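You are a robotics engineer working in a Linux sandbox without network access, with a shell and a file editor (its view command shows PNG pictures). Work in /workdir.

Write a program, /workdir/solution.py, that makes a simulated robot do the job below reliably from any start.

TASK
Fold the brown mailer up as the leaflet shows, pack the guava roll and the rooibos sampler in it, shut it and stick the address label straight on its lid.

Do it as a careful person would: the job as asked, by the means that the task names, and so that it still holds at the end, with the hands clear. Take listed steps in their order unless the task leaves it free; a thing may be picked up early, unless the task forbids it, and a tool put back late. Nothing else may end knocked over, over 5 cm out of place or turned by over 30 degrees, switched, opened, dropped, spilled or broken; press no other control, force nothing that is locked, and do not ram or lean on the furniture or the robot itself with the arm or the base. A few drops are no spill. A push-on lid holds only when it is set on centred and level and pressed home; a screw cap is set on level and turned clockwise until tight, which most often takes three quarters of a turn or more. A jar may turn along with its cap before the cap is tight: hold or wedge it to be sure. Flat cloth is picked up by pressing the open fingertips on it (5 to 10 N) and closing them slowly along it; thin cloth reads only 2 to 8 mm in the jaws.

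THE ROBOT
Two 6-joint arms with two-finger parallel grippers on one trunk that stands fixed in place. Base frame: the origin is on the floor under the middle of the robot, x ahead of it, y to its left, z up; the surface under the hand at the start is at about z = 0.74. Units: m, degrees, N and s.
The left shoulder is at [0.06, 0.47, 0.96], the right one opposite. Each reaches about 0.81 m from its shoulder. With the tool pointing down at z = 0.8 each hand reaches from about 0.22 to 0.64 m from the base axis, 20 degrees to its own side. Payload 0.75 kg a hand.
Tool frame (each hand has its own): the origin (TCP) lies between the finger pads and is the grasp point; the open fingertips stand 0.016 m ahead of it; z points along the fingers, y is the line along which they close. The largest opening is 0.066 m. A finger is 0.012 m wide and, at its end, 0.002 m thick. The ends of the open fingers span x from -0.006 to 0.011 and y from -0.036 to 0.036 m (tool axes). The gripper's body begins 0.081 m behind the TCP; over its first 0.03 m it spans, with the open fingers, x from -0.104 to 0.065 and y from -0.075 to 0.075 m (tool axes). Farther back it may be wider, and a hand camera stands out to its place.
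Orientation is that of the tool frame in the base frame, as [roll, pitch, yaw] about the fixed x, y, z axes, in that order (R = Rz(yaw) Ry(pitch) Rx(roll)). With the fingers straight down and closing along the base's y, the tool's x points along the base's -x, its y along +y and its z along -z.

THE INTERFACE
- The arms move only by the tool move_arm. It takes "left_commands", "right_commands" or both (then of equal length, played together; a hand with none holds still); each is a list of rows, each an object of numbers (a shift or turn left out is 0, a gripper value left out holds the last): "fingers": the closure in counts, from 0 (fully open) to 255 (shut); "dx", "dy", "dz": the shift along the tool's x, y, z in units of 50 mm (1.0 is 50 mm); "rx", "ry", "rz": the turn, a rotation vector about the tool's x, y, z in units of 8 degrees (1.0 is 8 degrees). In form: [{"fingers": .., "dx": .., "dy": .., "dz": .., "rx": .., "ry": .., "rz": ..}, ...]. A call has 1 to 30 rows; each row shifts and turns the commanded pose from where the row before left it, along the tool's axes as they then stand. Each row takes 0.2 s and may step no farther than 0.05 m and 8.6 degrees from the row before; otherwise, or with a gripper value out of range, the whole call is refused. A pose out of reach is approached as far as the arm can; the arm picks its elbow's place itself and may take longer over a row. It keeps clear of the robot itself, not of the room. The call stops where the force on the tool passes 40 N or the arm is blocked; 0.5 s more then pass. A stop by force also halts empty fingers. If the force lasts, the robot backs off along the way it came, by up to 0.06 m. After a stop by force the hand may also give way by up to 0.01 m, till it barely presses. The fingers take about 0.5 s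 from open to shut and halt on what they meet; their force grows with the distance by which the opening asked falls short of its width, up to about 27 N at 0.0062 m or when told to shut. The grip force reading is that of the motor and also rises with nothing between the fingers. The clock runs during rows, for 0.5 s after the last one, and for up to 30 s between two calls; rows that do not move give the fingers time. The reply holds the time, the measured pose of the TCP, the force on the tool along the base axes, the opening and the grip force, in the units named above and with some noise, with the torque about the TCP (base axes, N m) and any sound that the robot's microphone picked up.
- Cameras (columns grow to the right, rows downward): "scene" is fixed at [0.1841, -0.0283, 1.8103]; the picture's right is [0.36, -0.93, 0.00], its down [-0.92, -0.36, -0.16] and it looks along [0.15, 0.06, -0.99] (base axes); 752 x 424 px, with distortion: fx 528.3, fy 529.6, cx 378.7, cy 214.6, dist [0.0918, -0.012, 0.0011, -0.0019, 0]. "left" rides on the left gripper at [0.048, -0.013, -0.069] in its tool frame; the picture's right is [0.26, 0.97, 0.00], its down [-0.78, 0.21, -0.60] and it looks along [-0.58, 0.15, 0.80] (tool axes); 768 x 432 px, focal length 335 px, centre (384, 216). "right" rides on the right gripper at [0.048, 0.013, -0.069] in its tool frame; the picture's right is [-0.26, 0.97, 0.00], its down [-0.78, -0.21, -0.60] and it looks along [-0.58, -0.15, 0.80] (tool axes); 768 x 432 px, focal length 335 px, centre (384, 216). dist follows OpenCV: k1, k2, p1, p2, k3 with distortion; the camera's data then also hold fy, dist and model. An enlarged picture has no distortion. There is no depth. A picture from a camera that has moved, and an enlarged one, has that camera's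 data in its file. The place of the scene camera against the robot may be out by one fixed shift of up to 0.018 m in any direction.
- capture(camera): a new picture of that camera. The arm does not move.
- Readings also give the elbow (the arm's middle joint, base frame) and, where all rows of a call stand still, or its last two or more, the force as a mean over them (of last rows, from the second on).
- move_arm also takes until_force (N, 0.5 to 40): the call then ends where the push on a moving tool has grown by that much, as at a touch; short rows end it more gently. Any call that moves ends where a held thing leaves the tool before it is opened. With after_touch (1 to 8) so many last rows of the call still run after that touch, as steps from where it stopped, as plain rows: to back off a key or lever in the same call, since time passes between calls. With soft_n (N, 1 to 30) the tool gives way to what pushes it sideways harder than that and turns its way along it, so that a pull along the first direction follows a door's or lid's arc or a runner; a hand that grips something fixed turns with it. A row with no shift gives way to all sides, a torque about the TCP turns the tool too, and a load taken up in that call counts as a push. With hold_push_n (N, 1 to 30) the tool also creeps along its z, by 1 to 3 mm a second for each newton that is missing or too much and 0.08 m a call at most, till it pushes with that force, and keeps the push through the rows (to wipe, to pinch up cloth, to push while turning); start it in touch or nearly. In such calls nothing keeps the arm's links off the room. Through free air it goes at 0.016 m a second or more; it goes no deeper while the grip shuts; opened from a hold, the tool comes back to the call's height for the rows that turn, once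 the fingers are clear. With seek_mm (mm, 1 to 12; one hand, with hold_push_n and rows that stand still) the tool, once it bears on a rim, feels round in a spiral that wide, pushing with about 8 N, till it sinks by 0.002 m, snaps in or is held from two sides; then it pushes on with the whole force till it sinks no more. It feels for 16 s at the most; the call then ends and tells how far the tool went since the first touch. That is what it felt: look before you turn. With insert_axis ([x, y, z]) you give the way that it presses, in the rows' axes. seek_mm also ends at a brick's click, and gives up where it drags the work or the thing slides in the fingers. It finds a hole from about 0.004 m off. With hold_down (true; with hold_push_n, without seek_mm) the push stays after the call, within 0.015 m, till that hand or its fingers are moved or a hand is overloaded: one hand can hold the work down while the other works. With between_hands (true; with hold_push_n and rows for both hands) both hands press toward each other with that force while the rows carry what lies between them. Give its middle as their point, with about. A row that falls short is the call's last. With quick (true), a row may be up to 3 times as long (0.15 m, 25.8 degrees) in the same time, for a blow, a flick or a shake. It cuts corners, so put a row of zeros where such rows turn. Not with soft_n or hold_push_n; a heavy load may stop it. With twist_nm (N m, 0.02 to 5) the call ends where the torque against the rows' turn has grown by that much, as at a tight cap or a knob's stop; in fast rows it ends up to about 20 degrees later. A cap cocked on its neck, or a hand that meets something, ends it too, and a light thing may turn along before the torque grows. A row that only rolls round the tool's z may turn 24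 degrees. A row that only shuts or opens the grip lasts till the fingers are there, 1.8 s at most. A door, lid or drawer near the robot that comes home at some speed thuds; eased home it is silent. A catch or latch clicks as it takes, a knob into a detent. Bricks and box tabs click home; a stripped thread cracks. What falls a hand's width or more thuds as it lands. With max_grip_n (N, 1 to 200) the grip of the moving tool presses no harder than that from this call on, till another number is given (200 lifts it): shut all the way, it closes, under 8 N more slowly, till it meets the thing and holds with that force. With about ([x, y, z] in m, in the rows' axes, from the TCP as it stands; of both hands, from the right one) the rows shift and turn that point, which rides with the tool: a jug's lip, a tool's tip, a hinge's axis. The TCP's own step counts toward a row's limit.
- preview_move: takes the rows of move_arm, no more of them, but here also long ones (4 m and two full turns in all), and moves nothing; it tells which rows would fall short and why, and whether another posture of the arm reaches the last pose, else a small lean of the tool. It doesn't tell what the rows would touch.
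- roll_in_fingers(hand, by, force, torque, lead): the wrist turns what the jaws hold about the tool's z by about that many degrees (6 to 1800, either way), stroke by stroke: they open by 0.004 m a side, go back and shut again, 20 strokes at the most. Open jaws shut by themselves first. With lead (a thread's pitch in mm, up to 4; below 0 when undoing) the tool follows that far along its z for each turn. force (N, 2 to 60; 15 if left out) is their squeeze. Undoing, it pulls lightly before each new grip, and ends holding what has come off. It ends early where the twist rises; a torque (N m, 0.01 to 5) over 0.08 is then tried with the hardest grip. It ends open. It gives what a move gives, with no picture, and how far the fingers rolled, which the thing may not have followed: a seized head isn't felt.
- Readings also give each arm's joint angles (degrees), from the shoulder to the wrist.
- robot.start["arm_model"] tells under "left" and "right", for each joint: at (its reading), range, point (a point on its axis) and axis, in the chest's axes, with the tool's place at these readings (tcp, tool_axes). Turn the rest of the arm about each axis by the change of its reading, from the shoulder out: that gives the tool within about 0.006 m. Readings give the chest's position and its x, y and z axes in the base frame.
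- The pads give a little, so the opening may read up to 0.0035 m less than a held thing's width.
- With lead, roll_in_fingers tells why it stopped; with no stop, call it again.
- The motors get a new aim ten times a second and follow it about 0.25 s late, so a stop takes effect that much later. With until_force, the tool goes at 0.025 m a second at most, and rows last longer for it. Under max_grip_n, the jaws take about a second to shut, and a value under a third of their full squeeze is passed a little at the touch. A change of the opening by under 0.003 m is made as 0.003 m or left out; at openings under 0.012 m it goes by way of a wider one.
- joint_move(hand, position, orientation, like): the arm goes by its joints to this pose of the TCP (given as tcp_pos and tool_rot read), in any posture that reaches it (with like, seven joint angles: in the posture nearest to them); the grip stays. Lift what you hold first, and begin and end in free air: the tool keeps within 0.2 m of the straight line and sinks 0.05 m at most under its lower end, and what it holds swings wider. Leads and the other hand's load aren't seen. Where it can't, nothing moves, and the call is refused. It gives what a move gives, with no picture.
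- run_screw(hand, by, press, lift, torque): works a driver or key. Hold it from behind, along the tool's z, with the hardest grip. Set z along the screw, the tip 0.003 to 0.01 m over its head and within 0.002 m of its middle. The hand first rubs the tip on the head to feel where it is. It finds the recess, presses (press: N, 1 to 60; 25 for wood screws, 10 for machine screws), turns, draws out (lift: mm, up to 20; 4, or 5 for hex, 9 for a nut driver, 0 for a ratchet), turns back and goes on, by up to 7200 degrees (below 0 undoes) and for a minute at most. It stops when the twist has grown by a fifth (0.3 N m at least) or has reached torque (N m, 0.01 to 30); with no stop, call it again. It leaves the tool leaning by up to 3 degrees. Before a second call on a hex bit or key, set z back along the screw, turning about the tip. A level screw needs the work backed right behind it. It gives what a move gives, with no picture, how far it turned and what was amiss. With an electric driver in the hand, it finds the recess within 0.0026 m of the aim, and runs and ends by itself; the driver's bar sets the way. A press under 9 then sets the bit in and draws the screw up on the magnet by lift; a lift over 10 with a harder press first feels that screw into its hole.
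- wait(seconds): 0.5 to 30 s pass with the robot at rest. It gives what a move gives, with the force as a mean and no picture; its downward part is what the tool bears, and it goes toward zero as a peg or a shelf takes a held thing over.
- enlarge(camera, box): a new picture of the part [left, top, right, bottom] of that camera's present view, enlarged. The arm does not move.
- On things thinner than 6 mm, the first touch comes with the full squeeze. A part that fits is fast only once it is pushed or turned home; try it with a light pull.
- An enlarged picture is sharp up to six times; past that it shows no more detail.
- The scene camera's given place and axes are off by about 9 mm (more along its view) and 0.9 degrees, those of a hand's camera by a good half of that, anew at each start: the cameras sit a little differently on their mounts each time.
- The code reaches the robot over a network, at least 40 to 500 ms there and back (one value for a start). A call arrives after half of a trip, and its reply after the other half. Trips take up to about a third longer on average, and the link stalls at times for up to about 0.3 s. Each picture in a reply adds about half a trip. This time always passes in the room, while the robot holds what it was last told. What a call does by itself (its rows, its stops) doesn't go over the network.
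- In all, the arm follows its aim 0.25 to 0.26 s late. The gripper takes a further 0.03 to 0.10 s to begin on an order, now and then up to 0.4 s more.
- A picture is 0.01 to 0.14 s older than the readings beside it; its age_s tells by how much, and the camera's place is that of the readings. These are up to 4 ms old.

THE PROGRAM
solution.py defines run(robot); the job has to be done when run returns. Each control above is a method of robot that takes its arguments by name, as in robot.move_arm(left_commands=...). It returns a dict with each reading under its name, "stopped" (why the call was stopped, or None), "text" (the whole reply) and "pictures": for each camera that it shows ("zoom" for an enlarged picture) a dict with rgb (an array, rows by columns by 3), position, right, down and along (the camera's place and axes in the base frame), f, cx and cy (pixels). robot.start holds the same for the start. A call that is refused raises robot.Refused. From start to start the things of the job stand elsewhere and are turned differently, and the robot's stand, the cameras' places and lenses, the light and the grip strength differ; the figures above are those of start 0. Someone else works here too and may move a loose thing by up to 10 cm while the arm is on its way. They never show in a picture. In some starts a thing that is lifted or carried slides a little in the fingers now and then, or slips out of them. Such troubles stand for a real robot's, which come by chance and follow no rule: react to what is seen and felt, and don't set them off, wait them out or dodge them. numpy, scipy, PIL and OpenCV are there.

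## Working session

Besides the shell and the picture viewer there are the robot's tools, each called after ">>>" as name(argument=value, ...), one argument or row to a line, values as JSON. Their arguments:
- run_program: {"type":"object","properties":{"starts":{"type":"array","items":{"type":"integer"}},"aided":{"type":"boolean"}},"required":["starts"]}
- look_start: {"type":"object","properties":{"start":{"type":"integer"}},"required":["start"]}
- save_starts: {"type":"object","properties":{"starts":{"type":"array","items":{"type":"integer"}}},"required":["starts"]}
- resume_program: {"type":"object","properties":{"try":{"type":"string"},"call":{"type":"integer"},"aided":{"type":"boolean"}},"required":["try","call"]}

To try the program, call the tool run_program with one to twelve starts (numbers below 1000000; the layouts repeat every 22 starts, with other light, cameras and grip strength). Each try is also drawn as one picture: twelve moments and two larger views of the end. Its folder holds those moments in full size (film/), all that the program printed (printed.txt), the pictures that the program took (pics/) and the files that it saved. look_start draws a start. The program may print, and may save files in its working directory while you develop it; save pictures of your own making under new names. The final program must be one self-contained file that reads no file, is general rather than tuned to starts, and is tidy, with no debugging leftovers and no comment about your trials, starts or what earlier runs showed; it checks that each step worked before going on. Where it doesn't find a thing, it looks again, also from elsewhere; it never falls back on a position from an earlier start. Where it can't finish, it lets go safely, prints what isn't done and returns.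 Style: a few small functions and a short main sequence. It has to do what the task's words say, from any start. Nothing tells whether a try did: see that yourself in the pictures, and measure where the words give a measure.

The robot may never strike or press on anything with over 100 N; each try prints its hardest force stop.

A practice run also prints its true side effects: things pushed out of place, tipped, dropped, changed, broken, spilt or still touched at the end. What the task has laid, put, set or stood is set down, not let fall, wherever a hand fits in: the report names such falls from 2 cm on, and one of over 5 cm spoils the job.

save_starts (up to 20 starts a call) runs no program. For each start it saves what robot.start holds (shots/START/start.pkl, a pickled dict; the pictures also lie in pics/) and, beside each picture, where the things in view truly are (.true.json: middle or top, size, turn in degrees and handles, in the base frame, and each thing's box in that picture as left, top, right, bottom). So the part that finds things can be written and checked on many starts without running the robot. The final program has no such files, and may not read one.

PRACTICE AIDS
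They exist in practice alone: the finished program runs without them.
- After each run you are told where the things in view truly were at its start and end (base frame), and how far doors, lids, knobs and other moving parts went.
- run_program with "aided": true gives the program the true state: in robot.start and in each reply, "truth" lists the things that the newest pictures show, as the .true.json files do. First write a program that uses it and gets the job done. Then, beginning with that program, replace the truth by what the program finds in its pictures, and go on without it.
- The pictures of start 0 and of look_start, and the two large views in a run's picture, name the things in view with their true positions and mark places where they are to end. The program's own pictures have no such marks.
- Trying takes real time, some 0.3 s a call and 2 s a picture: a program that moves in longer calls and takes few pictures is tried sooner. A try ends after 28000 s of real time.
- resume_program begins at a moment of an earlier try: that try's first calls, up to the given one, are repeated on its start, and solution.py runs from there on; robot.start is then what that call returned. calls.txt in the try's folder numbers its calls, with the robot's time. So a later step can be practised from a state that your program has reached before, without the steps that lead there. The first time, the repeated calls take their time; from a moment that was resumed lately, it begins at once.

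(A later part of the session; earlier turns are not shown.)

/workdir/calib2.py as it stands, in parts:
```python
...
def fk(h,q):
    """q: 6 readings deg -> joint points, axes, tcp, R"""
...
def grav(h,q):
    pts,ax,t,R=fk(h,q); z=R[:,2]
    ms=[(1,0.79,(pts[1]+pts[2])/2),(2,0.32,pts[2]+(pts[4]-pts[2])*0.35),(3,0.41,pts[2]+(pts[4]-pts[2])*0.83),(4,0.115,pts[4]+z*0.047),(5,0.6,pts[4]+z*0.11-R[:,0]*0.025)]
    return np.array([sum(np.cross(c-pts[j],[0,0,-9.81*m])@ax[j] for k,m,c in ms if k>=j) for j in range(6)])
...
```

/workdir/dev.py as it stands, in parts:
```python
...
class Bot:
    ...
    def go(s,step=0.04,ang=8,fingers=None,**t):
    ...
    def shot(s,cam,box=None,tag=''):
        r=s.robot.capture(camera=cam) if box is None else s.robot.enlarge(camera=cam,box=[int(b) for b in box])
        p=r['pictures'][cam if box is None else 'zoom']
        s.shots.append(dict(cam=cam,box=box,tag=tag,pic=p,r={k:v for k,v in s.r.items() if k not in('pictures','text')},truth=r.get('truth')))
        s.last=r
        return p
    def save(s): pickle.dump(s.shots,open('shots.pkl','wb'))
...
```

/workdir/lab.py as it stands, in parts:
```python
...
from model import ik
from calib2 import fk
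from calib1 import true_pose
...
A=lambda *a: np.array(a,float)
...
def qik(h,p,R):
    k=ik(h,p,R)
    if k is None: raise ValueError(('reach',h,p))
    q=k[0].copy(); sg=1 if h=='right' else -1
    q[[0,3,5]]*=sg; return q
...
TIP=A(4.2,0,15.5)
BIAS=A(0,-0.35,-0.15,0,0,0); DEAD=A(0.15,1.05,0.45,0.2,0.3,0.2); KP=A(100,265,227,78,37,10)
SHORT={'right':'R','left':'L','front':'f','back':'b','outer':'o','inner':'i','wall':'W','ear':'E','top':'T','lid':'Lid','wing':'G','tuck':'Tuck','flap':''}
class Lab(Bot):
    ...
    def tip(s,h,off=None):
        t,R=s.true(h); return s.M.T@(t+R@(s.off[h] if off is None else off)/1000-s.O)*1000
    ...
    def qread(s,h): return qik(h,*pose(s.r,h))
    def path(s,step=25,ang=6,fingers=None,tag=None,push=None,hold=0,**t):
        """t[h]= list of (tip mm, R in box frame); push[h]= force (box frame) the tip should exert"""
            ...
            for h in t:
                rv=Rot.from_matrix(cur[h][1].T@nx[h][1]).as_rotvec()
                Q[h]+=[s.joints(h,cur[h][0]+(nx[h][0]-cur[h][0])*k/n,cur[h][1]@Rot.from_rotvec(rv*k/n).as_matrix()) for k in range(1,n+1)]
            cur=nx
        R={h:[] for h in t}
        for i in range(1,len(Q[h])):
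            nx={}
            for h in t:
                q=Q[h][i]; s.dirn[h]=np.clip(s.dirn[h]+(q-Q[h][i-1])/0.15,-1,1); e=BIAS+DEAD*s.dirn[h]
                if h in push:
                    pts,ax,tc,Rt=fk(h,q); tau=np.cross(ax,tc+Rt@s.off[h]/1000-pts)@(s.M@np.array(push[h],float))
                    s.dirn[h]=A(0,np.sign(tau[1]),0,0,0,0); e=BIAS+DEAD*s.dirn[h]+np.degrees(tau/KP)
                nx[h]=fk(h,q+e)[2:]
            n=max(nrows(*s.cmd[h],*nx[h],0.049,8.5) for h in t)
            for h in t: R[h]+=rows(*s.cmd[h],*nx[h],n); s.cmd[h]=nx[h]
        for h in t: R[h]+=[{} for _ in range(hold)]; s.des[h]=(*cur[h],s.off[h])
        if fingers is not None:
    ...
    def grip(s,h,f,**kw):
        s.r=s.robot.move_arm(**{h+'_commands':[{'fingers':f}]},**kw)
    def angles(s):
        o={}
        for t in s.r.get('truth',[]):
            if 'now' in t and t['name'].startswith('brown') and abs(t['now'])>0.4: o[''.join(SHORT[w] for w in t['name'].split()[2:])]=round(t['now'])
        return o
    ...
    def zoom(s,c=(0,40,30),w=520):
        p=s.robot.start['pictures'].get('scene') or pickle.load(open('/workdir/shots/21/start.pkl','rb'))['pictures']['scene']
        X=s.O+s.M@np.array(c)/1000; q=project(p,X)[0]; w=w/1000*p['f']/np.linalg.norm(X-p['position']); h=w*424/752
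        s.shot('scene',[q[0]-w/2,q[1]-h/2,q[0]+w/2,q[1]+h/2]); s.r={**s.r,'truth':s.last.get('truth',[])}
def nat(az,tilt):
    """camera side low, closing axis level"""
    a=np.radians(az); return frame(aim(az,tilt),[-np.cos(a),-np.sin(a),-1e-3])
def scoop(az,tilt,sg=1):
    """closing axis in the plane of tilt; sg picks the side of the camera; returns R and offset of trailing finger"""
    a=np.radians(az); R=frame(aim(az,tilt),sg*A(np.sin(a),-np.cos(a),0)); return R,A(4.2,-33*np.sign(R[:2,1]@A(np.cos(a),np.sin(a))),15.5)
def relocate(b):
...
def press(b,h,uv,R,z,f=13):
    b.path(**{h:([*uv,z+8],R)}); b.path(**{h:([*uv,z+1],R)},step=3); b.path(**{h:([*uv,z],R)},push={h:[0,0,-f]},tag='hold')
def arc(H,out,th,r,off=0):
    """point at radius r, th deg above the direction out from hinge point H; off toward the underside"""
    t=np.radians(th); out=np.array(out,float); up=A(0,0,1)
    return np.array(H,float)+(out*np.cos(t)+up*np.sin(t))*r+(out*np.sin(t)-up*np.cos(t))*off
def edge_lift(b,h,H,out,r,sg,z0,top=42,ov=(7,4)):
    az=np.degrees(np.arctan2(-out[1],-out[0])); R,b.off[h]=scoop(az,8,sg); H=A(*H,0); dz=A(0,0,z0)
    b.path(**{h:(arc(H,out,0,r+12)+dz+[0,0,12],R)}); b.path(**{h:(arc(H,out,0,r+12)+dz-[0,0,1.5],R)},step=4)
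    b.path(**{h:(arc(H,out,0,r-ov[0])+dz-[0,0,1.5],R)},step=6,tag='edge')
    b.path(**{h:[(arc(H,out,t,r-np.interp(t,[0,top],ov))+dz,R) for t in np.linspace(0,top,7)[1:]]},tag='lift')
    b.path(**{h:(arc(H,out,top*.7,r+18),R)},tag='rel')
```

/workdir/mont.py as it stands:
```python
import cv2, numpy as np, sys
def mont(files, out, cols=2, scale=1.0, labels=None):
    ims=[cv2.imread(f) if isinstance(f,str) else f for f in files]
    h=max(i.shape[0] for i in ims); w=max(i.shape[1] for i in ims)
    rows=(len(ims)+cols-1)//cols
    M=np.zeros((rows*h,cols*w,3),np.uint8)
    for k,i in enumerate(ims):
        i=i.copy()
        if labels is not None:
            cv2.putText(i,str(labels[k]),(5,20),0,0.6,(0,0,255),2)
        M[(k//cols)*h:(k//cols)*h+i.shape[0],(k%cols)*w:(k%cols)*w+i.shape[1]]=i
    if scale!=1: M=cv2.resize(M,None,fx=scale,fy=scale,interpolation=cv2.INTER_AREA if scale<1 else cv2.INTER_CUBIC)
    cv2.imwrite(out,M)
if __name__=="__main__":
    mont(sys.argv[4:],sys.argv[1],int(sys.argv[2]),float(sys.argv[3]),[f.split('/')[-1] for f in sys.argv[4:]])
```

```bash
cd /workdir; cat > an2.py <<'E'
from lab import *
from calib2 import grav
np.set_printoptions(precision=2)
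for run in('025_start21','025_start3'):
  D=pickle.load(open(f'runs/{run}/fr.pkl','rb'))
  for h in('left','right'):
    S=[d for d in D if d['h']==h]; G=np.array([grav(h,d['q']) for d in S]); E=np.array([d['q']-d['read'] for d in S]); Dn=np.array([d['d'] for d in S])
    print(run,h,'read-j',np.abs([d['read']-d['j'] for d in S]).max(0))
    for j in range(6):
        A_=np.stack([np.ones(len(S)),G[:,j],Dn[:,j],Dn[:,j]*abs(G[:,j])],1); x=np.linalg.lstsq(A_.T@A_+1e-3*np.eye(4),A_.T@E[:,j],rcond=None)[0]
        r=E[:,j]-A_@x; print('  ',j,x,'g',G[:,j].min().round(1),G[:,j].max().round(1),'res',r.std().round(3),'within',r.reshape(16,7).std(1).mean().round(3))
D=pickle.load(open('runs/025_start21/fr.pkl','rb')); S=[d for d in D if d['h']=='left']
for k in range(4):
    for j in(1,2,4): print(k,j,np.round(grav('left',S[7*k]['q'])[j],1),np.array([d['q'][j]-d['read'][j] for d in S[7*k:7*k+7]]))
E
python3 an2.py
```

```text
025_start21 left read-j [0.09 0.11 0.15 0.34 0.18 0.39]
   0 [-0.05  0.    0.15  0.  ] g 0.0 0.0 res 0.157 within 0.098
   1 [ 0.32 -0.13  0.71  0.07] g 2.7 7.6 res 0.164 within 0.129
   2 [-0.54  0.16  0.73 -0.07] g 3.1 3.6 res 0.278 within 0.209
   3 [ 0.5   1.57  0.27 -0.42] g -0.4 0.2 res 0.358 within 0.173
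   4 [-0.19  0.26  0.38 -0.39] g 0.0 0.4 res 0.272 within 0.209
   5 [-0.13  5.89  0.17  2.79] g -0.1 0.0 res 0.401 within 0.225
025_start21 right read-j [0.11 0.1  0.17 0.24 0.23 0.31]
   0 [-0.02  0.    0.19  0.  ] g 0.0 0.0 res 0.193 within 0.107
   1 [ 0.83 -0.17  0.55  0.09] g 3.0 7.0 res 0.164 within 0.125
   2 [-0.51  0.09 -0.35  0.24] g 3.1 3.6 res 0.222 within 0.17
   3 [-0.02  1.69  0.23 -0.1 ] g -0.3 0.2 res 0.552 within 0.189
   4 [ 0.16 -0.19  0.33 -0.08] g 0.1 0.5 res 0.236 within 0.173
   5 [-0.    6.38  0.22 -2.03] g -0.0 0.0 res 0.57 within 0.238
025_start3 left read-j [0.1  0.11 0.16 0.3  0.19 0.39]
   0 [-0.02  0.    0.18  0.  ] g 0.0 0.0 res 0.104 within 0.074
   1 [ 0.82 -0.21  0.44  0.1 ] g 2.7 7.6 res 0.112 within 0.09
   2 [-0.96  0.29  0.14  0.1 ] g 3.1 3.6 res 0.198 within 0.145
   3 [0.25 1.66 0.17 0.14] g -0.4 0.2 res 0.293 within 0.156
   4 [-0.25  0.42  0.31 -0.17] g 0.0 0.4 res 0.222 within 0.179
   5 [-0.05  1.9   0.19  1.08] g -0.1 0.0 res 0.32 within 0.177
025_start3 right read-j [0.08 0.1  0.13 0.25 0.2  0.32]
   0 [-0.05  0.    0.21  0.  ] g 0.0 0.0 res 0.119 within 0.085
   1 [ 0.7  -0.18  0.43  0.1 ] g 3.0 7.0 res 0.098 within 0.079
   2 [-0.5   0.08  0.56 -0.03] g 3.1 3.6 res 0.155 within 0.118
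   3 [-0.07  1.33  0.29 -0.62] g -0.3 0.2 res 0.513 within 0.201
   4 [ 0.2  -0.12  0.26 -0.06] g 0.1 0.5 res 0.194 within 0.145
   5 [-0.03  5.32  0.24 -4.57] g -0.0 0.0 res 0.516 within 0.231
0 1 5.2 [-1.35 -1.53 -1.51 -1.17  0.89  0.93  0.84]
0 2 3.2 [ 0.33  0.77  0.51  0.24 -0.63 -0.7  -0.63]
0 4 0.1 [-0.07 -0.5  -0.17 -0.07  0.26  0.32  0.12]
1 1 7.3 [-1.28 -1.7  -1.99 -1.76  0.6   0.5   0.58]
1 2 3.6 [-0.14  0.13  0.59  0.26 -0.91 -0.41 -0.47]
1 4 0.2 [ 0.   -0.2  -0.59 -0.2   0.57 -0.09 -0.06]
2 1 5.5 [-1.73 -1.69 -1.47 -1.38  0.84  0.47  0.65]
2 2 3.3 [ 1.06  1.05  0.94  0.69 -0.7  -0.14 -0.29]
2 4 0.1 [-0.81 -0.8  -0.91 -0.65  0.37 -0.14 -0.13]
3 1 4.6 [-1.29 -1.26 -1.59 -1.31  0.67  0.45  0.46]
3 2 3.3 [ 0.36  0.22  0.55  0.55 -1.   -0.56 -0.45]
3 4 0.3 [-0.39 -0.14 -0.71 -0.86  0.59  0.1   0.06]
```

```bash
cd /workdir; cat > an2.py <<'E'
from lab import *
from calib2 import grav
np.set_printoptions(precision=2)
for run in('025_start21','025_start3'):
  D=pickle.load(open(f'runs/{run}/fr.pkl','rb'))
  for h in('left','right'):
    S=[d for d in D if d['h']==h]; G=np.array([grav(h,d['q']) for d in S]); E=np.array([d['q']-d['read'] for d in S]); Dn=np.array([d['d'] for d in S])
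    T=[];Js=[]
    for d in S:
        pts,ax,t,R=fk(h,d['q']); J=np.hstack([np.cross(ax,t-pts),ax]); T.append(J@np.r_[d['F'],d['T']]); Js.append(J)
    T=np.array(T); Rr=[]
    print(run,h)
    for j in range(6):
        A_=np.stack([np.ones(len(S)),G[:,j],Dn[:,j],Dn[:,j]*abs(G[:,j])],1)
        if j!=1: A_=A_[:,[0,2]] if j!=3 else A_[:,:3]
        x=np.linalg.lstsq(A_,E[:,j],rcond=None)[0]; r=E[:,j]-A_@x; Rr.append(r)
        y=np.linalg.lstsq(A_,T[:,j],rcond=None)[0]; rt=T[:,j]-A_@y
        print('  ',j,x,'tau',y,'res',rt.std().round(2),'corr',np.corrcoef(r,rt)[0,1].round(2))
    Rr=np.array(Rr).T; C=np.array([np.radians(r)@J for r,J in zip(Rr,Js)])
    print('   cart mm',C[:,:3].std(0)*1000,'deg',np.degrees(C[:,3:].std(0)))
    if h=='left': print(np.corrcoef(Rr.T)); print(np.round(C[:14,:3].T*1000,1))
E
python3 an2.py
```

```text
025_start21 left
   0 [-0.05  0.15] tau [-0.04 -0.06] res 0.56 corr -0.12
   1 [ 0.32 -0.13  0.71  0.07] tau [ 0.27  0.06 -1.15  0.26] res 0.51 corr -0.18
   2 [-0.01  0.49] tau [ 0.15 -4.11] res 0.77 corr 0.1
   3 [0.5  1.56 0.2 ] tau [ 0.01  0.01 -0.08] res 0.22 corr -0.02
   4 [-0.13  0.29] tau [-0.51 -0.47] res 2.69 corr -0.1
   5 [-0.15  0.22] tau [0. 0.] res 0.05 corr -0.12
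   cart mm [1.11 1.06 1.12] deg [0.22 0.22 0.2 ]
[[ 1.    0.06  0.01 -0.39  0.26  0.65]
 [ 0.06  1.   -0.61 -0.24  0.24  0.07]
 [ 0.01 -0.61  1.   -0.07 -0.61  0.18]
 [-0.39 -0.24 -0.07  1.   -0.1  -0.71]
 [ 0.26  0.24 -0.61 -0.1   1.    0.26]
 [ 0.65  0.07  0.18 -0.71  0.26  1.  ]]
[[-1.1 -1.5 -1.1 -1.4 -0.8 -0.2  0.2 -0.2  0.5 -0.4  0.7  1.1  0.5  1. ]
 [-0.6  0.3  0.3 -1.6 -1.7 -1.3 -0.8 -1.7 -0.7 -0.7  0.3  0.4 -0.2  0.2]
 [ 0.  -0.6  0.3 -0.4 -0.6 -0.5 -0.5 -2.   0.5  1.   0.8  1.8  0.3 -0.2]]
025_start21 right
   0 [-0.02  0.19] tau [-0.08 -0.26] res 0.5 corr -0.13
   1 [ 0.83 -0.17  0.55  0.09] tau [ 0.08  0.08 -0.05  0.03] res 0.4 corr 0.07
   2 [-0.23  0.44] tau [ 0.13 -3.22] res 0.57 corr -0.17
   3 [-0.01  1.7   0.22] tau [-0.01  0.07 -0.  ] res 0.18 corr 0.03
   4 [0.11 0.31] tau [-0.36 -0.44] res 2.0 corr -0.02
   5 [0.04 0.19] tau [-0.    0.01] res 0.05 corr 0.05
   cart mm [0.79 1.04 0.8 ] deg [0.18 0.25 0.22]
025_start3 left
   0 [-0.02  0.18] tau [-0.02 -0.08] res 0.6 corr -0.1
   1 [ 0.82 -0.21  0.44  0.1 ] tau [ 0.3   0.05 -0.89  0.23] res 0.45 corr -0.18
   2 [0.01 0.47] tau [ 0.13 -4.06] res 0.68 corr -0.25
   3 [0.24 1.66 0.19] tau [ 0.    0.03 -0.09] res 0.23 corr -0.09
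   4 [-0.15  0.27] tau [-0.49 -0.44] res 2.61 corr 0.01
   5 [-0.06  0.21] tau [-0.01  0.  ] res 0.05 corr -0.06
   cart mm [0.56 0.85 0.85] deg [0.21 0.19 0.17]
[[ 1.   -0.1  -0.06 -0.41  0.11  0.59]
 [-0.1   1.   -0.59  0.06  0.58  0.12]
 [-0.06 -0.59  1.   -0.28 -0.77  0.01]
 [-0.41  0.06 -0.28  1.    0.06 -0.62]
 [ 0.11  0.58 -0.77  0.06  1.    0.14]
 [ 0.59  0.12  0.01 -0.62  0.14  1.  ]]
[[-0.2 -0.8 -1.  -0.2  0.  -0.1 -0.1 -0.9 -0.9 -0.8 -0.9 -0.2 -0.4 -0.1]
 [ 0.1  0.5 -0.   0.1 -0.5 -0.9  0.1  0.3 -0.3  0.   0.4 -0.6 -0.  -0.4]
 [-0.   0.  -0.   0.6  0.5  0.8  0.7 -0.9 -0.6 -0.1 -0.5  0.9 -0.1 -0.1]]
025_start3 right
   0 [-0.05  0.21] tau [-0.04 -0.29] res 0.45 corr -0.03
   1 [ 0.7  -0.18  0.43  0.1 ] tau [ 0.16  0.08 -0.05  0.08] res 0.38 corr 0.13
   2 [-0.24  0.46] tau [ 0.18 -3.73] res 0.53 corr -0.24
   3 [-0.07  1.37  0.21] tau [-0.01 -0.03  0.  ] res 0.2 corr -0.1
   4 [0.16 0.25] tau [-0.39 -0.43] res 2.24 corr -0.09
   5 [0.01 0.16] tau [-0.01  0.  ] res 0.06 corr 0.08
   cart mm [0.52 0.5  0.57] deg [0.17 0.22 0.21]
```

```bash
cd /workdir
python3 - <<'E'
s=open('lab.py').read()
s=s.replace("from calib2 import fk","from calib2 import fk,grav")
s=s.replace("BIAS=A(0,-0.35,-0.15,0,0,0); DEAD=A(0.15,1.05,0.45,0.2,0.3,0.2);","def lag(h,q,d):\n    g=grav(h,q); return A(0,.72-.18*g[1],0 if h=='left' else -.23,1.5*g[3],0,0)+A(.18,.47+.095*g[1],.47,.2,.28,.2)*d\n")
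s=s.replace("\n KP=","\nKP=").replace("e=BIAS+DEAD*s.dirn[h]","e=lag(h,q,s.dirn[h])")
open('lab.py','w').write(s)
E
cat > solution.py <<'E'
import sys; sys.path.insert(0,'/workdir')
from lab import *
def run(robot):
    b=Lab(robot,pickle.load(open('/workdir/cal21.pkl','rb')))
    b.grip('right',255)
    R1=nat(150,30); b.path(right=([20,185,100],R1),left=([-145,180,100],scoop(0,8,1)[0]))
    b.zoom((-90,150,10),300)
    press(b,'right',(20,185),R1,4.5); relocate(b)
    h='left'; R,b.off[h]=scoop(0,8,1); H=A(-82.3,185,1.5); out=A(-1,0,0)
    def g(): print(b.tip(h),'cmd',b.des[h][0],b.angles(),qik(h,*b.cmd[h])-b.qread(h))
    b.path(left=(arc(H,out,0,62)+[0,0,12],R)); g(); b.path(left=(arc(H,out,0,62)-[0,0,1.5],R),step=4); g()
    b.path(left=(arc(H,out,0,43)-[0,0,1.5],R),step=6); g(); b.shot('left')
    for t in list(range(0,12,2))+list(range(12,50,6)):
        b.path(left=(arc(H,out,t,43),R)); g()
        if t==10: b.shot('left')
    b.save()
E
```

```text
(no output)
```

>>> run_program(
  starts=[21],
  aided=true,
)

```text
start 21: the program ran to its end; ended at 24 s after 24 calls; force stops 0; side effects: parcel lid is still touched; picture: runs/026_start21/film.png
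truly, at the start (base frame, m): brown mailer middle [0.325, -0.013, 0.741], turned -91.0 degrees; guava roll middle [0.374, 0.287, 0.748], turned 177.0 degrees; brown mailer inside top [0.329, -0.013, 0.743], turned -91.0 degrees; rooibos sampler middle [0.407, 0.42, 0.749], turned 110.0 degrees; address label middle [0.282, -0.319, 0.815], turned -119.0 degrees; brown mailer right outer wall middle [0.322, -0.136, 0.741], turned to -0.0 degrees (shut 90.0, open 0.0); brown mailer back wall middle [0.411, -0.015, 0.741], turned to -0.0 degrees (shut 90.0, open 0.0); brown mailer right back ear middle [0.407, -0.13, 0.741], turned to 0.0 degrees (shut 90.0, open 0.0); brown mailer right wall top middle [0.322, -0.169, 0.741], turned to 0.0 degrees (shut 90.0, open 0.0); brown mailer front wall middle [0.239, -0.011, 0.741], turned to 0.0 degrees (shut 90.0, open 0.0); brown mailer right front ear middle [0.238, -0.126, 0.741], turned to -0.0 degrees (shut 90.0, open 0.0); brown mailer right inner wall middle [0.321, -0.201, 0.741], turned to 0.0 degrees (shut 90.0, open 0.0); brown mailer right lid wing middle [0.494, -0.12, 0.741], turned to 0.0 degrees (shut 90.0, open 0.0); brown mailer lid middle [0.496, -0.017, 0.741], turned to -0.0 degrees (shut 90.0, open 0.0); brown mailer left outer wall middle [0.328, 0.11, 0.741], turned to -0.0 degrees (shut 90.0, open 0.0); brown mailer left back ear middle [0.412, 0.1, 0.741], turned to 0.0 degrees (shut 90.0, open 0.0)
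truly, at the end (base frame, m): brown mailer middle [0.324, -0.013, 0.742], turned -92.0 degrees; guava roll middle [0.374, 0.287, 0.748], turned 177.0 degrees; brown mailer inside top [0.328, -0.013, 0.743], turned -92.0 degrees; rooibos sampler middle [0.407, 0.42, 0.749], turned 110.0 degrees; address label middle [0.282, -0.319, 0.815], turned -119.0 degrees; brown mailer lid middle [0.495, -0.018, 0.741], turned to 0.0 degrees (shut 90.0, open 0.0); brown mailer left lid wing middle [0.499, 0.085, 0.742], turned to 0.1 degrees (shut 90.0, open 0.0); brown mailer tuck flap middle [0.575, -0.021, 0.741], turned to 0.0 degrees (shut 90.0, open 0.0); brown mailer right lid wing middle [0.492, -0.122, 0.741], turned to 0.0 degrees (shut 90.0, open 0.0); brown mailer back wall middle [0.41, -0.016, 0.741], turned to -0.0 degrees (shut 90.0, open 0.0); brown mailer left back ear middle [0.413, 0.099, 0.742], turned to 0.0 degrees (shut 90.0, open 0.0); brown mailer right back ear middle [0.405, -0.131, 0.742], turned to 0.0 degrees (shut 90.0, open 0.0); brown mailer left outer wall middle [0.328, 0.11, 0.742], turned to 0.0 degrees (shut 90.0, open 0.0); brown mailer left wall top middle [0.329, 0.143, 0.742], turned to -0.0 degrees (shut 90.0, open 0.0); brown mailer right outer wall middle [0.32, -0.136, 0.742], turned to 0.0 degrees (shut 90.0, open 0.0); brown mailer left inner wall middle [0.33, 0.175, 0.742], turned to -0.0 degrees (shut 90.0, open 0.0)
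truly, parts that move: brown mailer right outer wall turns from 90 (shut) to 0 (open) degrees: -0 at the start, -0 to -0 on the way, 0 at the end; brown mailer back wall turns from 90 (shut) to 0 (open) degrees: -0 at the start, -0 to -0 on the way, -0 at the end; brown mailer right back ear turns from 90 (shut) to 0 (open) degrees: 0 at the start, 0 to 0 on the way, 0 at the end; brown mailer right wall top turns from 90 (shut) to 0 (open) degrees: 0 at the start, 0 to 0 on the way, 0 at the end; brown mailer front wall turns from 90 (shut) to 0 (open) degrees: 0 at the start, 0 to 0 on the way, 0 at the end; brown mailer right front ear turns from 90 (shut) to 0 (open) degrees: -0 at the start, -0 to -0 on the way, -0 at the end; brown mailer right inner wall turns from 90 (shut) to 0 (open) degrees: 0 at the start, 0 to 0 on the way, 0 at the end; brown mailer right lid wing turns from 90 (shut) to 0 (open) degrees: 0 at the start, 0 to 0 on the way, 0 at the end
[8] hold r [ 19.7 184.1   4.8] F[ 3. -4. 13.] [ 0. -1.  2.] y-91 t0 
[-144.8  183.3   13.1] cmd [-144.3  185.    13.5] {} [ 0.1  0.7 -1.1  0.1 -0.   0. ]
[-143.3  184.8    1.1] cmd [-144.3  185.     0. ] {} [ 0.1  0.5 -0.3  0.2 -0.3 -0.3]
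[-130.6  185.7    0.9] cmd [-125.3  185.     0. ] {} [ 0.5  0.7 -0.8  0.2 -0.2 -0.2]
[-129.8  186.6    5.8] cmd [-125.3  185.     1.5] {'LLidG': 6} [ 0.4 -0.8  0.3  0.4 -1.2 -0.5]
[-129.7  187.1    6.1] cmd [-125.3  185.     3. ] {'LLidG': 6} [ 0.4 -2.3  0.4  0.5 -1.  -0.4]
[-129.8  187.2    6.3] cmd [-125.2  185.     4.5] {'LLidG': 6} [ 0.4 -2.4  0.4  0.5 -0.9 -0.2]
[-130.1  187.1    6.2] cmd [-125.1  185.     6. ] {'LLidG': 6} [ 0.5 -2.5  0.2  0.5 -0.7 -0.2]
[-130.1  187.     6.6] cmd [-124.9  185.     7.5] {'LLidG': 7} [ 0.5 -2.5  0.1  0.5 -0.5 -0.1]
[-130.   187.     6.4] cmd [-124.6  185.     9. ] {'LLidG': 6} [ 0.5 -2.5 -0.2  0.5 -0.1 -0.1]
[-130.2  187.     6.4] cmd [-124.4  185.    10.4] {'LLidG': 6} [ 0.5 -2.6 -0.4  0.5  0.1  0.1]
[-129.8  187.     9.6] cmd [-123.2  185.    14.8] {'LLidG': 9} [ 0.5 -2.6 -0.6  0.6  0.2  0.3]
[-122.3  185.9   17.6] cmd [-121.6  185.    19. ] {} [ 0.1 -2.6  0.2  0.4 -0.1 -0.1]
[-119.9  186.5   25.8] cmd [-119.5  185.    23. ] {} [ 0.1 -1.5  0.6  0.4 -0.6 -0.2]
[-117.1  186.6   27.4] cmd [-117.1  185.    26.8] {} [ 0.1 -0.3  1.1  0.3 -0.7 -0.3]
[-114.5  186.1   30.6] cmd [-114.3  185.    30.3] {} [ 0.1 -0.2  0.9  0.3 -0.6 -0.3]
[-114.7  186.8   31.4] cmd [-111.1  185.    33.5] {} [ 0.4 -0.6  1.2  0.4 -1.  -0.1]
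```

```bash
cd /workdir; cat > an2.py <<'E'
from lab import *
from calib2 import grav
np.set_printoptions(precision=2)
for run in('025_start21','025_start3'):
  D=pickle.load(open(f'runs/{run}/fr.pkl','rb'))
  for h in('left','right'):
    S=[d for d in D if d['h']==h]; G=np.array([grav(h,d['q']) for d in S]); Dn=np.array([d['d'] for d in S])
    for L in(0,0.1,0.2):
      T=[]
      for d in S:
        pts,ax,t,R=fk(h,d['q']); J=np.hstack([np.cross(ax,t-L*R[:,2]-pts),ax]); T.append(J@np.r_[d['F'],d['T']])
      T=np.array(T); o=[]
      for j in range(6):
        A_=np.stack([np.ones(len(S)),Dn[:,j]],1)
        y=np.linalg.lstsq(A_,T[:,j],rcond=None)[0]; rt=T[:,j]-A_@y; o.append(f'{y[1]:.2f}±{rt.std():.2f}')
      print(run,h,L,*o)
S=[d for d in D if d['h']=='left']
for d in S[7:14]: print(d['d'],d['F'],d['T'])
E
python3 an2.py
```

```text
025_start21 left 0 -0.06±0.56 0.36±0.61 -4.11±0.77 -0.08±0.22 -0.47±2.69 0.00±0.05
025_start21 left 0.1 -0.11±0.36 -0.94±0.36 -2.81±0.44 -0.07±0.11 -0.37±1.34 0.00±0.05
025_start21 left 0.2 -0.16±0.23 -2.24±0.41 -1.51±0.24 -0.06±0.04 -0.28±0.07 0.00±0.05
025_start21 right 0 -0.26±0.50 0.10±0.41 -3.22±0.57 -0.00±0.18 -0.44±2.00 0.01±0.05
025_start21 right 0.1 -0.24±0.32 -0.87±0.33 -2.25±0.37 -0.03±0.10 -0.38±1.00 0.01±0.05
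025_start21 right 0.2 -0.21±0.23 -1.84±0.39 -1.28±0.25 -0.07±0.04 -0.33±0.04 0.01±0.05
025_start3 left 0 -0.08±0.60 0.44±0.54 -4.06±0.68 -0.09±0.23 -0.44±2.61 0.00±0.05
025_start3 left 0.1 -0.13±0.39 -0.83±0.32 -2.79±0.36 -0.08±0.12 -0.35±1.30 0.00±0.05
025_start3 left 0.2 -0.18±0.24 -2.10±0.40 -1.53±0.20 -0.07±0.04 -0.26±0.05 0.00±0.05
025_start3 right 0 -0.29±0.45 0.34±0.40 -3.73±0.53 0.00±0.20 -0.43±2.24 0.00±0.06
025_start3 right 0.1 -0.27±0.26 -0.76±0.30 -2.64±0.32 -0.03±0.10 -0.35±1.12 0.00±0.06
025_start3 right 0.2 -0.24±0.18 -1.85±0.38 -1.55±0.19 -0.07±0.04 -0.27±0.04 0.00±0.06
[ 1 -1  1 -1 -1  1] [14.7, -12.4, -0.6] [0.12, 0.24, -0.01]
[ 1 -1  1 -1 -1  1] [15.7, -13.8, -0.8] [0.12, 0.22, 0.01]
[ 1 -1  1 -1 -1  1] [12.4, -10.5, -0.2] [0.07, 0.18, 0.06]
[ 1 -1  1 -1 -1  1] [11.5, -12.8, -0.6] [0.05, 0.19, 0.0]
[-1  1 -1  1  1 -1] [-11.5, 10.7, -2.5] [-0.18, -0.2, -0.02]
[-1  1 -1  1  1 -1] [-11.8, 10.8, -1.5] [-0.11, -0.22, -0.02]
[-1  1 -1  1  1 -1] [-13.6, 10.5, -2.4] [-0.15, -0.21, 0.01]
```

```bash
cd /workdir; cat > solution.py <<'E'
import sys; sys.path.insert(0,'/workdir')
from lab import *
def run(robot):
    b=Lab(robot,pickle.load(open('/workdir/cal21.pkl','rb'))); D=[]
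    b.r=robot.move_arm(left_commands=[{'fingers':255}],right_commands=[{'fingers':255}])
    P={'left':[-190,150],'right':[190,130]}; R={'left':nat(40,10),'right':nat(140,10)}
    b.path(**{h:(P[h]+[120],R[h]) for h in P})
    b.path(**{h:(P[h]+[10],R[h]) for h in P}); b.path(**{h:(P[h]+[2],R[h]) for h in P},step=3)
    b.path(**{h:(P[h]+[1],R[h]) for h in P},push={h:[0,0,-12] for h in P})
    c={h:b.cmd[h] for h in P}
    for d in ([0,0,0],[0,0,-4],[0,0,-8],[0,0,-4]):
      for e in [0,1,2,3,2,1,0,-1,-2,-3,-2,-1,0] if d[2]==-8 else [0]:
        lat={'left':A(.6,.8,0),'right':A(-.6,.8,0)}
        b.go(**{h:(c[h][0]+(np.array(d)+lat[h]*e*10)/1000,c[h][1]) for h in P},step=.005)
        if b.r['stopped']: break
        for h in P: D.append(dict(h=h,q=qik(h,*b.cmd[h]),read=b.qread(h),F=b.r[h+'_wrist_force'],T=b.r[h+'_torque'],tip=b.tip(h)))
    for h in P:
        for d in D:
            if d['h']==h: 
                pts,ax,t,Rr=fk(h,d['read']); W=np.r_[d['F'],d['T']]
                print(h[0],d['tip'],d['q']-d['read'],d['F'],d['T'],np.round(np.hstack([np.cross(ax,t-pts),ax])@W,2)[:5])
    pickle.dump(D,open('k.pkl','wb'))
E
```

```text
(no output)
```

>>> run_program(
  starts=[21],
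  aided=true,
)

```text
start 21: the program ran to its end; ended at 26 s after 21 calls; force stops 0; side effects: none; picture: runs/027_start21/film.png
truly, at the start (base frame, m): brown mailer middle [0.325, -0.013, 0.741], turned -91.0 degrees; guava roll middle [0.374, 0.287, 0.748], turned 177.0 degrees; brown mailer inside top [0.329, -0.013, 0.743], turned -91.0 degrees; rooibos sampler middle [0.407, 0.42, 0.749], turned 110.0 degrees; address label middle [0.282, -0.319, 0.815], turned -119.0 degrees; brown mailer right outer wall middle [0.322, -0.136, 0.741], turned to -0.0 degrees (shut 90.0, open 0.0); brown mailer back wall middle [0.411, -0.015, 0.741], turned to -0.0 degrees (shut 90.0, open 0.0); brown mailer right back ear middle [0.407, -0.13, 0.741], turned to 0.0 degrees (shut 90.0, open 0.0); brown mailer right wall top middle [0.322, -0.169, 0.741], turned to 0.0 degrees (shut 90.0, open 0.0); brown mailer front wall middle [0.239, -0.011, 0.741], turned to 0.0 degrees (shut 90.0, open 0.0); brown mailer right front ear middle [0.238, -0.126, 0.741], turned to -0.0 degrees (shut 90.0, open 0.0); brown mailer right inner wall middle [0.321, -0.201, 0.741], turned to 0.0 degrees (shut 90.0, open 0.0); brown mailer right lid wing middle [0.494, -0.12, 0.741], turned to 0.0 degrees (shut 90.0, open 0.0); brown mailer lid middle [0.496, -0.017, 0.741], turned to -0.0 degrees (shut 90.0, open 0.0); brown mailer left outer wall middle [0.328, 0.11, 0.741], turned to -0.0 degrees (shut 90.0, open 0.0); brown mailer left back ear middle [0.412, 0.1, 0.741], turned to 0.0 degrees (shut 90.0, open 0.0)
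truly, at the end (base frame, m): brown mailer middle [0.325, -0.013, 0.741], turned -91.0 degrees; guava roll middle [0.374, 0.287, 0.748], turned 177.0 degrees; brown mailer inside top [0.329, -0.013, 0.743], turned -91.0 degrees; rooibos sampler middle [0.407, 0.42, 0.749], turned 110.0 degrees; address label middle [0.282, -0.319, 0.815], turned -119.0 degrees; brown mailer left lid wing middle [0.499, 0.087, 0.741], turned to 0.0 degrees (shut 90.0, open 0.0); brown mailer right back ear middle [0.407, -0.13, 0.741], turned to 0.0 degrees (shut 90.0, open 0.0); brown mailer right lid wing middle [0.494, -0.12, 0.741], turned to 0.0 degrees (shut 90.0, open 0.0); brown mailer left back ear middle [0.412, 0.1, 0.741], turned to 0.0 degrees (shut 90.0, open 0.0); brown mailer right inner wall middle [0.321, -0.201, 0.741], turned to 0.0 degrees (shut 90.0, open 0.0); brown mailer right wall top middle [0.322, -0.169, 0.741], turned to 0.0 degrees (shut 90.0, open 0.0); brown mailer right outer wall middle [0.322, -0.136, 0.741], turned to -0.0 degrees (shut 90.0, open 0.0); brown mailer left inner wall middle [0.329, 0.175, 0.741], turned to 0.0 degrees (shut 90.0, open 0.0); brown mailer left wall top middle [0.329, 0.143, 0.741], turned to 0.0 degrees (shut 90.0, open 0.0); brown mailer left outer wall middle [0.328, 0.11, 0.741], turned to -0.0 degrees (shut 90.0, open 0.0); label feeder middle [0.319, -0.34, 0.777], turned -119.0 degrees
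truly, parts that move: brown mailer right outer wall turns from 90 (shut) to 0 (open) degrees: -0 at the start, -0 to -0 on the way, -0 at the end; brown mailer back wall turns from 90 (shut) to 0 (open) degrees: -0 at the start, -0 to -0 on the way, -0 at the end; brown mailer right back ear turns from 90 (shut) to 0 (open) degrees: 0 at the start, 0 to 0 on the way, 0 at the end; brown mailer right wall top turns from 90 (shut) to 0 (open) degrees: 0 at the start, 0 to 0 on the way, 0 at the end; brown mailer front wall turns from 90 (shut) to 0 (open) degrees: 0 at the start, 0 to 0 on the way, 0 at the end; brown mailer right front ear turns from 90 (shut) to 0 (open) degrees: -0 at the start, -0 to -0 on the way, -0 at the end; brown mailer right inner wall turns from 90 (shut) to 0 (open) degrees: 0 at the start, 0 to 0 on the way, 0 at the end; brown mailer right lid wing turns from 90 (shut) to 0 (open) degrees: 0 at the start, 0 to 0 on the way, 0 at the end
.4  -2.3  -0. ]
l [-189.9  150.9    1. ] [ 1.8  2.6  1.5  1.9 -1.2 -0.1] [0.7, 13.6, 27.7] [0.56, 0.02, -0.18] [ -5.8 -12.5  -4.5  -1.8   0.6]
l [-190.1  150.9    0.9] [ 0.9  2.6  1.3  1.  -1.  -0.3] [0.4, 7.0, 26.4] [0.32, -0.11, -0.06] [ -3.  -12.8  -5.7  -0.8  -0.2]
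l [-190.2  150.9    0.8] [ 0.   2.7  1.1  0.2 -0.8 -0.4] [0.8, -0.6, 27.0] [0.36, 0.28, -0.02] [  0.  -13.7  -7.2   0.3  -0.6]
l [-190.2  150.9    0.9] [ 0.   2.2  1.2  0.1 -0.3 -0.3] [3.0, -1.9, 22.7] [0.15, -0.11, -0.02] [ -0.1 -12.4  -7.5   0.2  -1.4]
r [191.3 129.9   0.3] [ 0.3  1.8  0.5 -0.9  0.4  1. ] [2.3, 0.2, 11.7] [-0.05, -0.02, 0.04] [-0.5 -5.9 -3.7 -0.1 -0.8]
r [191.3 130.    0.2] [ 0.3  2.3  0.4 -0.9  0.1  1. ] [-2.8, -4.1, 17.1] [-0.27, 0.27, 0.09] [-0.8 -6.8 -2.  -0.2  0.7]
r [191.2 130.2   0.1] [ 0.3  2.8  0.4 -0.8 -0.4  0.9] [-9.5, -7.6, 25.1] [-0.33, 0.32, 0.09] [-0.4 -9.  -0.8 -0.2  2. ]
r [191.1 130.2   0.2] [ 1.5  2.8  0.6 -0.4 -0.6  1.4] [-4.4, -13.5, 27.9] [-0.42, 0.48, 0.07] [ -4.1 -10.3  -1.8  -1.    1.8]
r [191.  130.3   0.1] [ 2.6  2.7  0.7  0.2 -0.7  1.8] [-0.1, -17.1, 29.3] [-0.52, 0.5, 0.05] [ -6.6 -11.3  -2.7  -1.7   1.4]
r [190.9 130.4   0.1] [ 3.6  2.7  0.7  0.8 -0.6  1.9] [8.1, -18.9, 29.6] [-0.66, 0.57, 0.09] [ -9.5 -12.5  -5.   -2.4   0.3]
r [191.  130.6   0.4] [ 2.4  2.8  0.7  1.  -0.6  1.1] [1.1, -16.4, 27.2] [-0.46, -0.14, 0.19] [ -6.5 -11.1  -3.3  -2.    0.6]
r [191.1 130.7   0.3] [ 1.3  2.8  0.6  0.3 -0.5  0.9] [-4.7, -12.3, 26.2] [-0.36, -0.07, 0.07] [ -3.5 -10.1  -2.   -1.1   1.2]
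r [191.3 130.6   0.2] [ 0.3  2.8  0.4 -0.4 -0.4  0.4] [-11.4, -10.4, 27.1] [-0.22, -0.16, 0.02] [-1.1 -9.8 -0.5 -0.4  2. ]
r [191.3 130.6  -0.2] [-0.8  2.9  0.2 -1.2 -0.2  0.2] [-13.7, -4.3, 23.8] [-0.04, -0.18, -0.06] [ 1.9 -8.6 -0.3  0.5  1.9]
r [191.4 130.6  -0.2] [-1.8  2.9  0.  -1.9 -0.3  0.1] [-18.6, -1.0, 24.2] [0.03, -0.15, -0.1] [ 4.4 -8.3  0.6  1.2  2.5]
r [191.5 130.7  -0.4] [-2.8  2.9  0.1 -2.6 -0.6  0.2] [-23.6, 6.0, 24.0] [0.06, -0.12, -0.08] [ 8.5 -8.   0.9  2.2  3. ]
r [191.5 130.7  -0.3] [-1.6  2.7  0.4 -2.6 -0.8  0.7] [-17.2, 0.1, 28.9] [0.0, 0.47, -0.07] [  4.5 -10.3  -0.7   1.5   2.7]
r [191.4 130.8  -0.3] [-0.6  2.6  0.7 -1.7 -1.1  0.9] [-5.8, -1.0, 29.8] [-0.29, 0.62, 0.0] [  1.1 -12.3  -4.4   0.6   0.9]
r [191.2 130.8  -0.3] [ 0.4  2.6  0.8 -0.8 -1.   1. ] [-0.4, -5.1, 30.3] [-0.41, 0.67, 0.11] [ -1.8 -12.9  -5.4  -0.3   0.4]
r [191.2 130.7  -0.2] [ 0.4  2.   0.9 -0.9 -0.5  1.1] [-3.6, -6.5, 24.7] [-0.1, -0.04, -0.02] [ -1.6 -10.3  -3.4  -0.3   0.5]
```

```bash
cd /workdir; cat > an2.py <<'E'
from lab import *
np.set_printoptions(precision=2)
D=pickle.load(open('runs/027_start21/k.pkl','rb'))
for h in('left','right'):
  S=[d for d in D if d['h']==h]
  for L in(0,0.2):
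    E=np.radians([d['q']-d['read'] for d in S]); T=[]
    for d in S:
        pts,ax,t,R=fk(h,d['read']); T.append(np.hstack([np.cross(ax,t-L*R[:,2]-pts),ax])@np.r_[d['F'],d['T']])
    T=np.array(T); o=[]
    for j in range(6):
        A_=np.stack([np.ones(len(S)),E[:,j]],1); y=np.linalg.lstsq(A_,T[:,j],rcond=None)[0]; o.append(f'{y[1]:.0f}({y[0]:.1f})±{(T[:,j]-A_@y).std():.2f}')
    print(h,L,*o)
E
python3 an2.py
```

```text
left 0 -171(-0.1)±0.28 54(-14.4)±2.19 -388(2.7)±1.77 -68(0.2)±0.20 -6(0.3)±1.45 -5(-0.0)±0.08
left 0.2 -156(-0.1)±0.28 -203(-2.7)±1.52 -213(-0.7)±0.68 -8(-0.1)±0.06 -21(0.0)±0.27 -5(-0.0)±0.08
right 0 -155(-0.0)±0.43 -111(-4.7)±1.84 -385(1.2)±0.90 -67(-1.2)±0.26 -43(0.9)±0.95 -5(0.0)±0.08
right 0.2 -142(-0.1)±0.39 -242(0.2)±1.43 -211(-1.3)±0.43 -8(-0.2)±0.06 -30(0.0)±0.29 -5(0.0)±0.08
```

```bash
cd /workdir; python3 -c "
import pickle,cv2
from mont import mont
S=pickle.load(open('runs/026_start21/shots.pkl','rb'))
ims=[s['pic']['rgb'][...,::-1].copy() for s in S[1:]]
mont(ims,'v/a.png',2,1.0)
"
```

```text
(no output)
```

View /workdir/v/a.png

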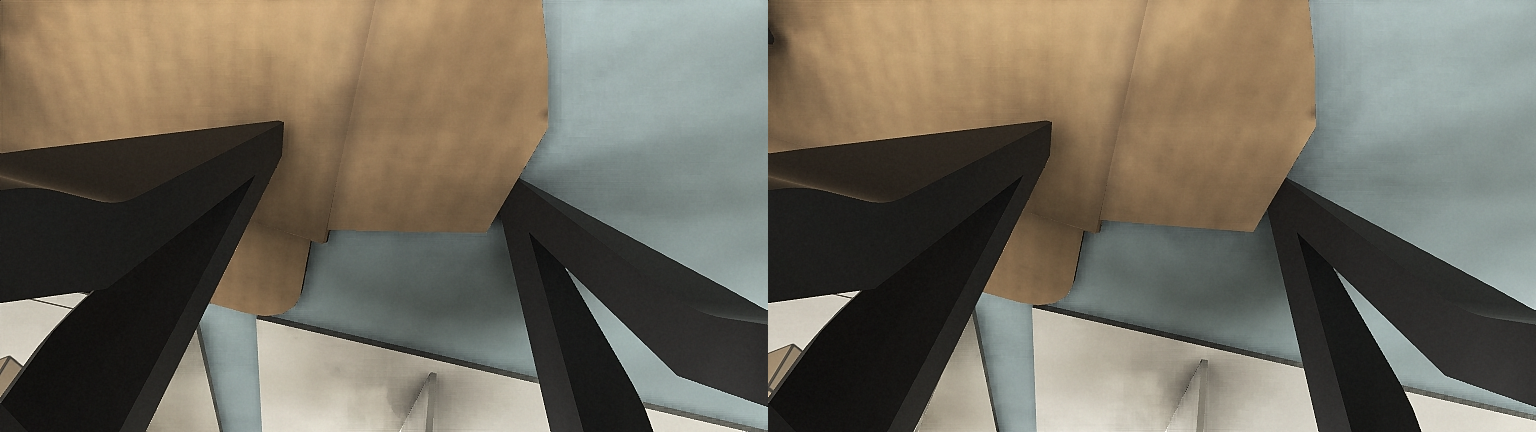

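```bash
cd /workdir
sed -i 's/KP=A(100,265,227,78,37,10)/KP=A(160,250,350,68,50,10)/' lab.py
python3 - <<'E'
s=open('lab.py').read()
s=s.replace(",step=6,tag='edge')",",step=6); e=(b.tip(h)-H)@out-r")
s=s.replace("np.linspace(0,top,7)[1:]]},tag='lift')","np.linspace(0,top,n+1)[1:]]}); t=b.tip(h)-H; a=b.angles()")
s=s.replace("r+18),R)},tag='rel')","r+18),R)}); print('edge %.1f'%e,'lift r %.1f th %.0f'%(np.hypot(t@out,t[2])-r,np.degrees(np.arctan2(t[2],t@out))),a,'->',b.angles())")
s=s.replace("top=42,ov=(7,4)","top=42,ov=(7,4),n=6,tilt=8").replace("scoop(az,8,sg)","scoop(az,tilt,sg)").replace("push={h:[0,0,-f]},tag='hold')","push={h:[0,0,-f]})")
open('lab.py','w').write(s)
E
cat > solution.py <<'E'
import sys; sys.path.insert(0,'/workdir')
from lab import *
def run(robot):
    b=Lab(robot,pickle.load(open('/workdir/cal21.pkl','rb')))
    K=dict(ov=(14,10),top=36,n=5)
    for h,o,s,z0,zh in(('left','right',-1,1.5,4.5),('right','left',1,0.3,6)):
        b.r=robot.move_arm(**{h+'_commands':[{'fingers':0}],o+'_commands':[{'fingers':255}]})
        RH=nat(90-60*s,30); R,b.off[h]=scoop(90+90*s,8,-s); b.off[o]=TIP
        jobs=[((82.3,185),50,(s,0)),((90,82),53,(s,0)),((90,-82),53,(s,0))]+([((159.2,0),58.1,(s,0))] if s<0 else [((45,-56.6),59.2,(0,-1))])
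        for (H,r,out) in jobs:
            H=(s*H[0],H[1]); out=A(*out,0); hp=(-s*20,H[1]*(1 if H[1]>100 else .6)) if out[0] else (45,35)
            if not out[0]: R,b.off[h]=scoop(90,8,-1); RH=nat(-30,40)
            b.path(**{o:([*hp,70],RH),h:(arc((*H,70),out,0,r+12),R)})
            b.zoom((H[0]*.6,H[1]*.8,10),300)
            press(b,o,hp,RH,zh); relocate(b); print(h,H,end=' ')
            edge_lift(b,h,H,out,r,-s,z0,**K)
            b.path(**{o:([*hp,70],RH),h:(arc((*H,70),out,0,r+12),R)})
    b.save()
E
```

```text
(no output)
```

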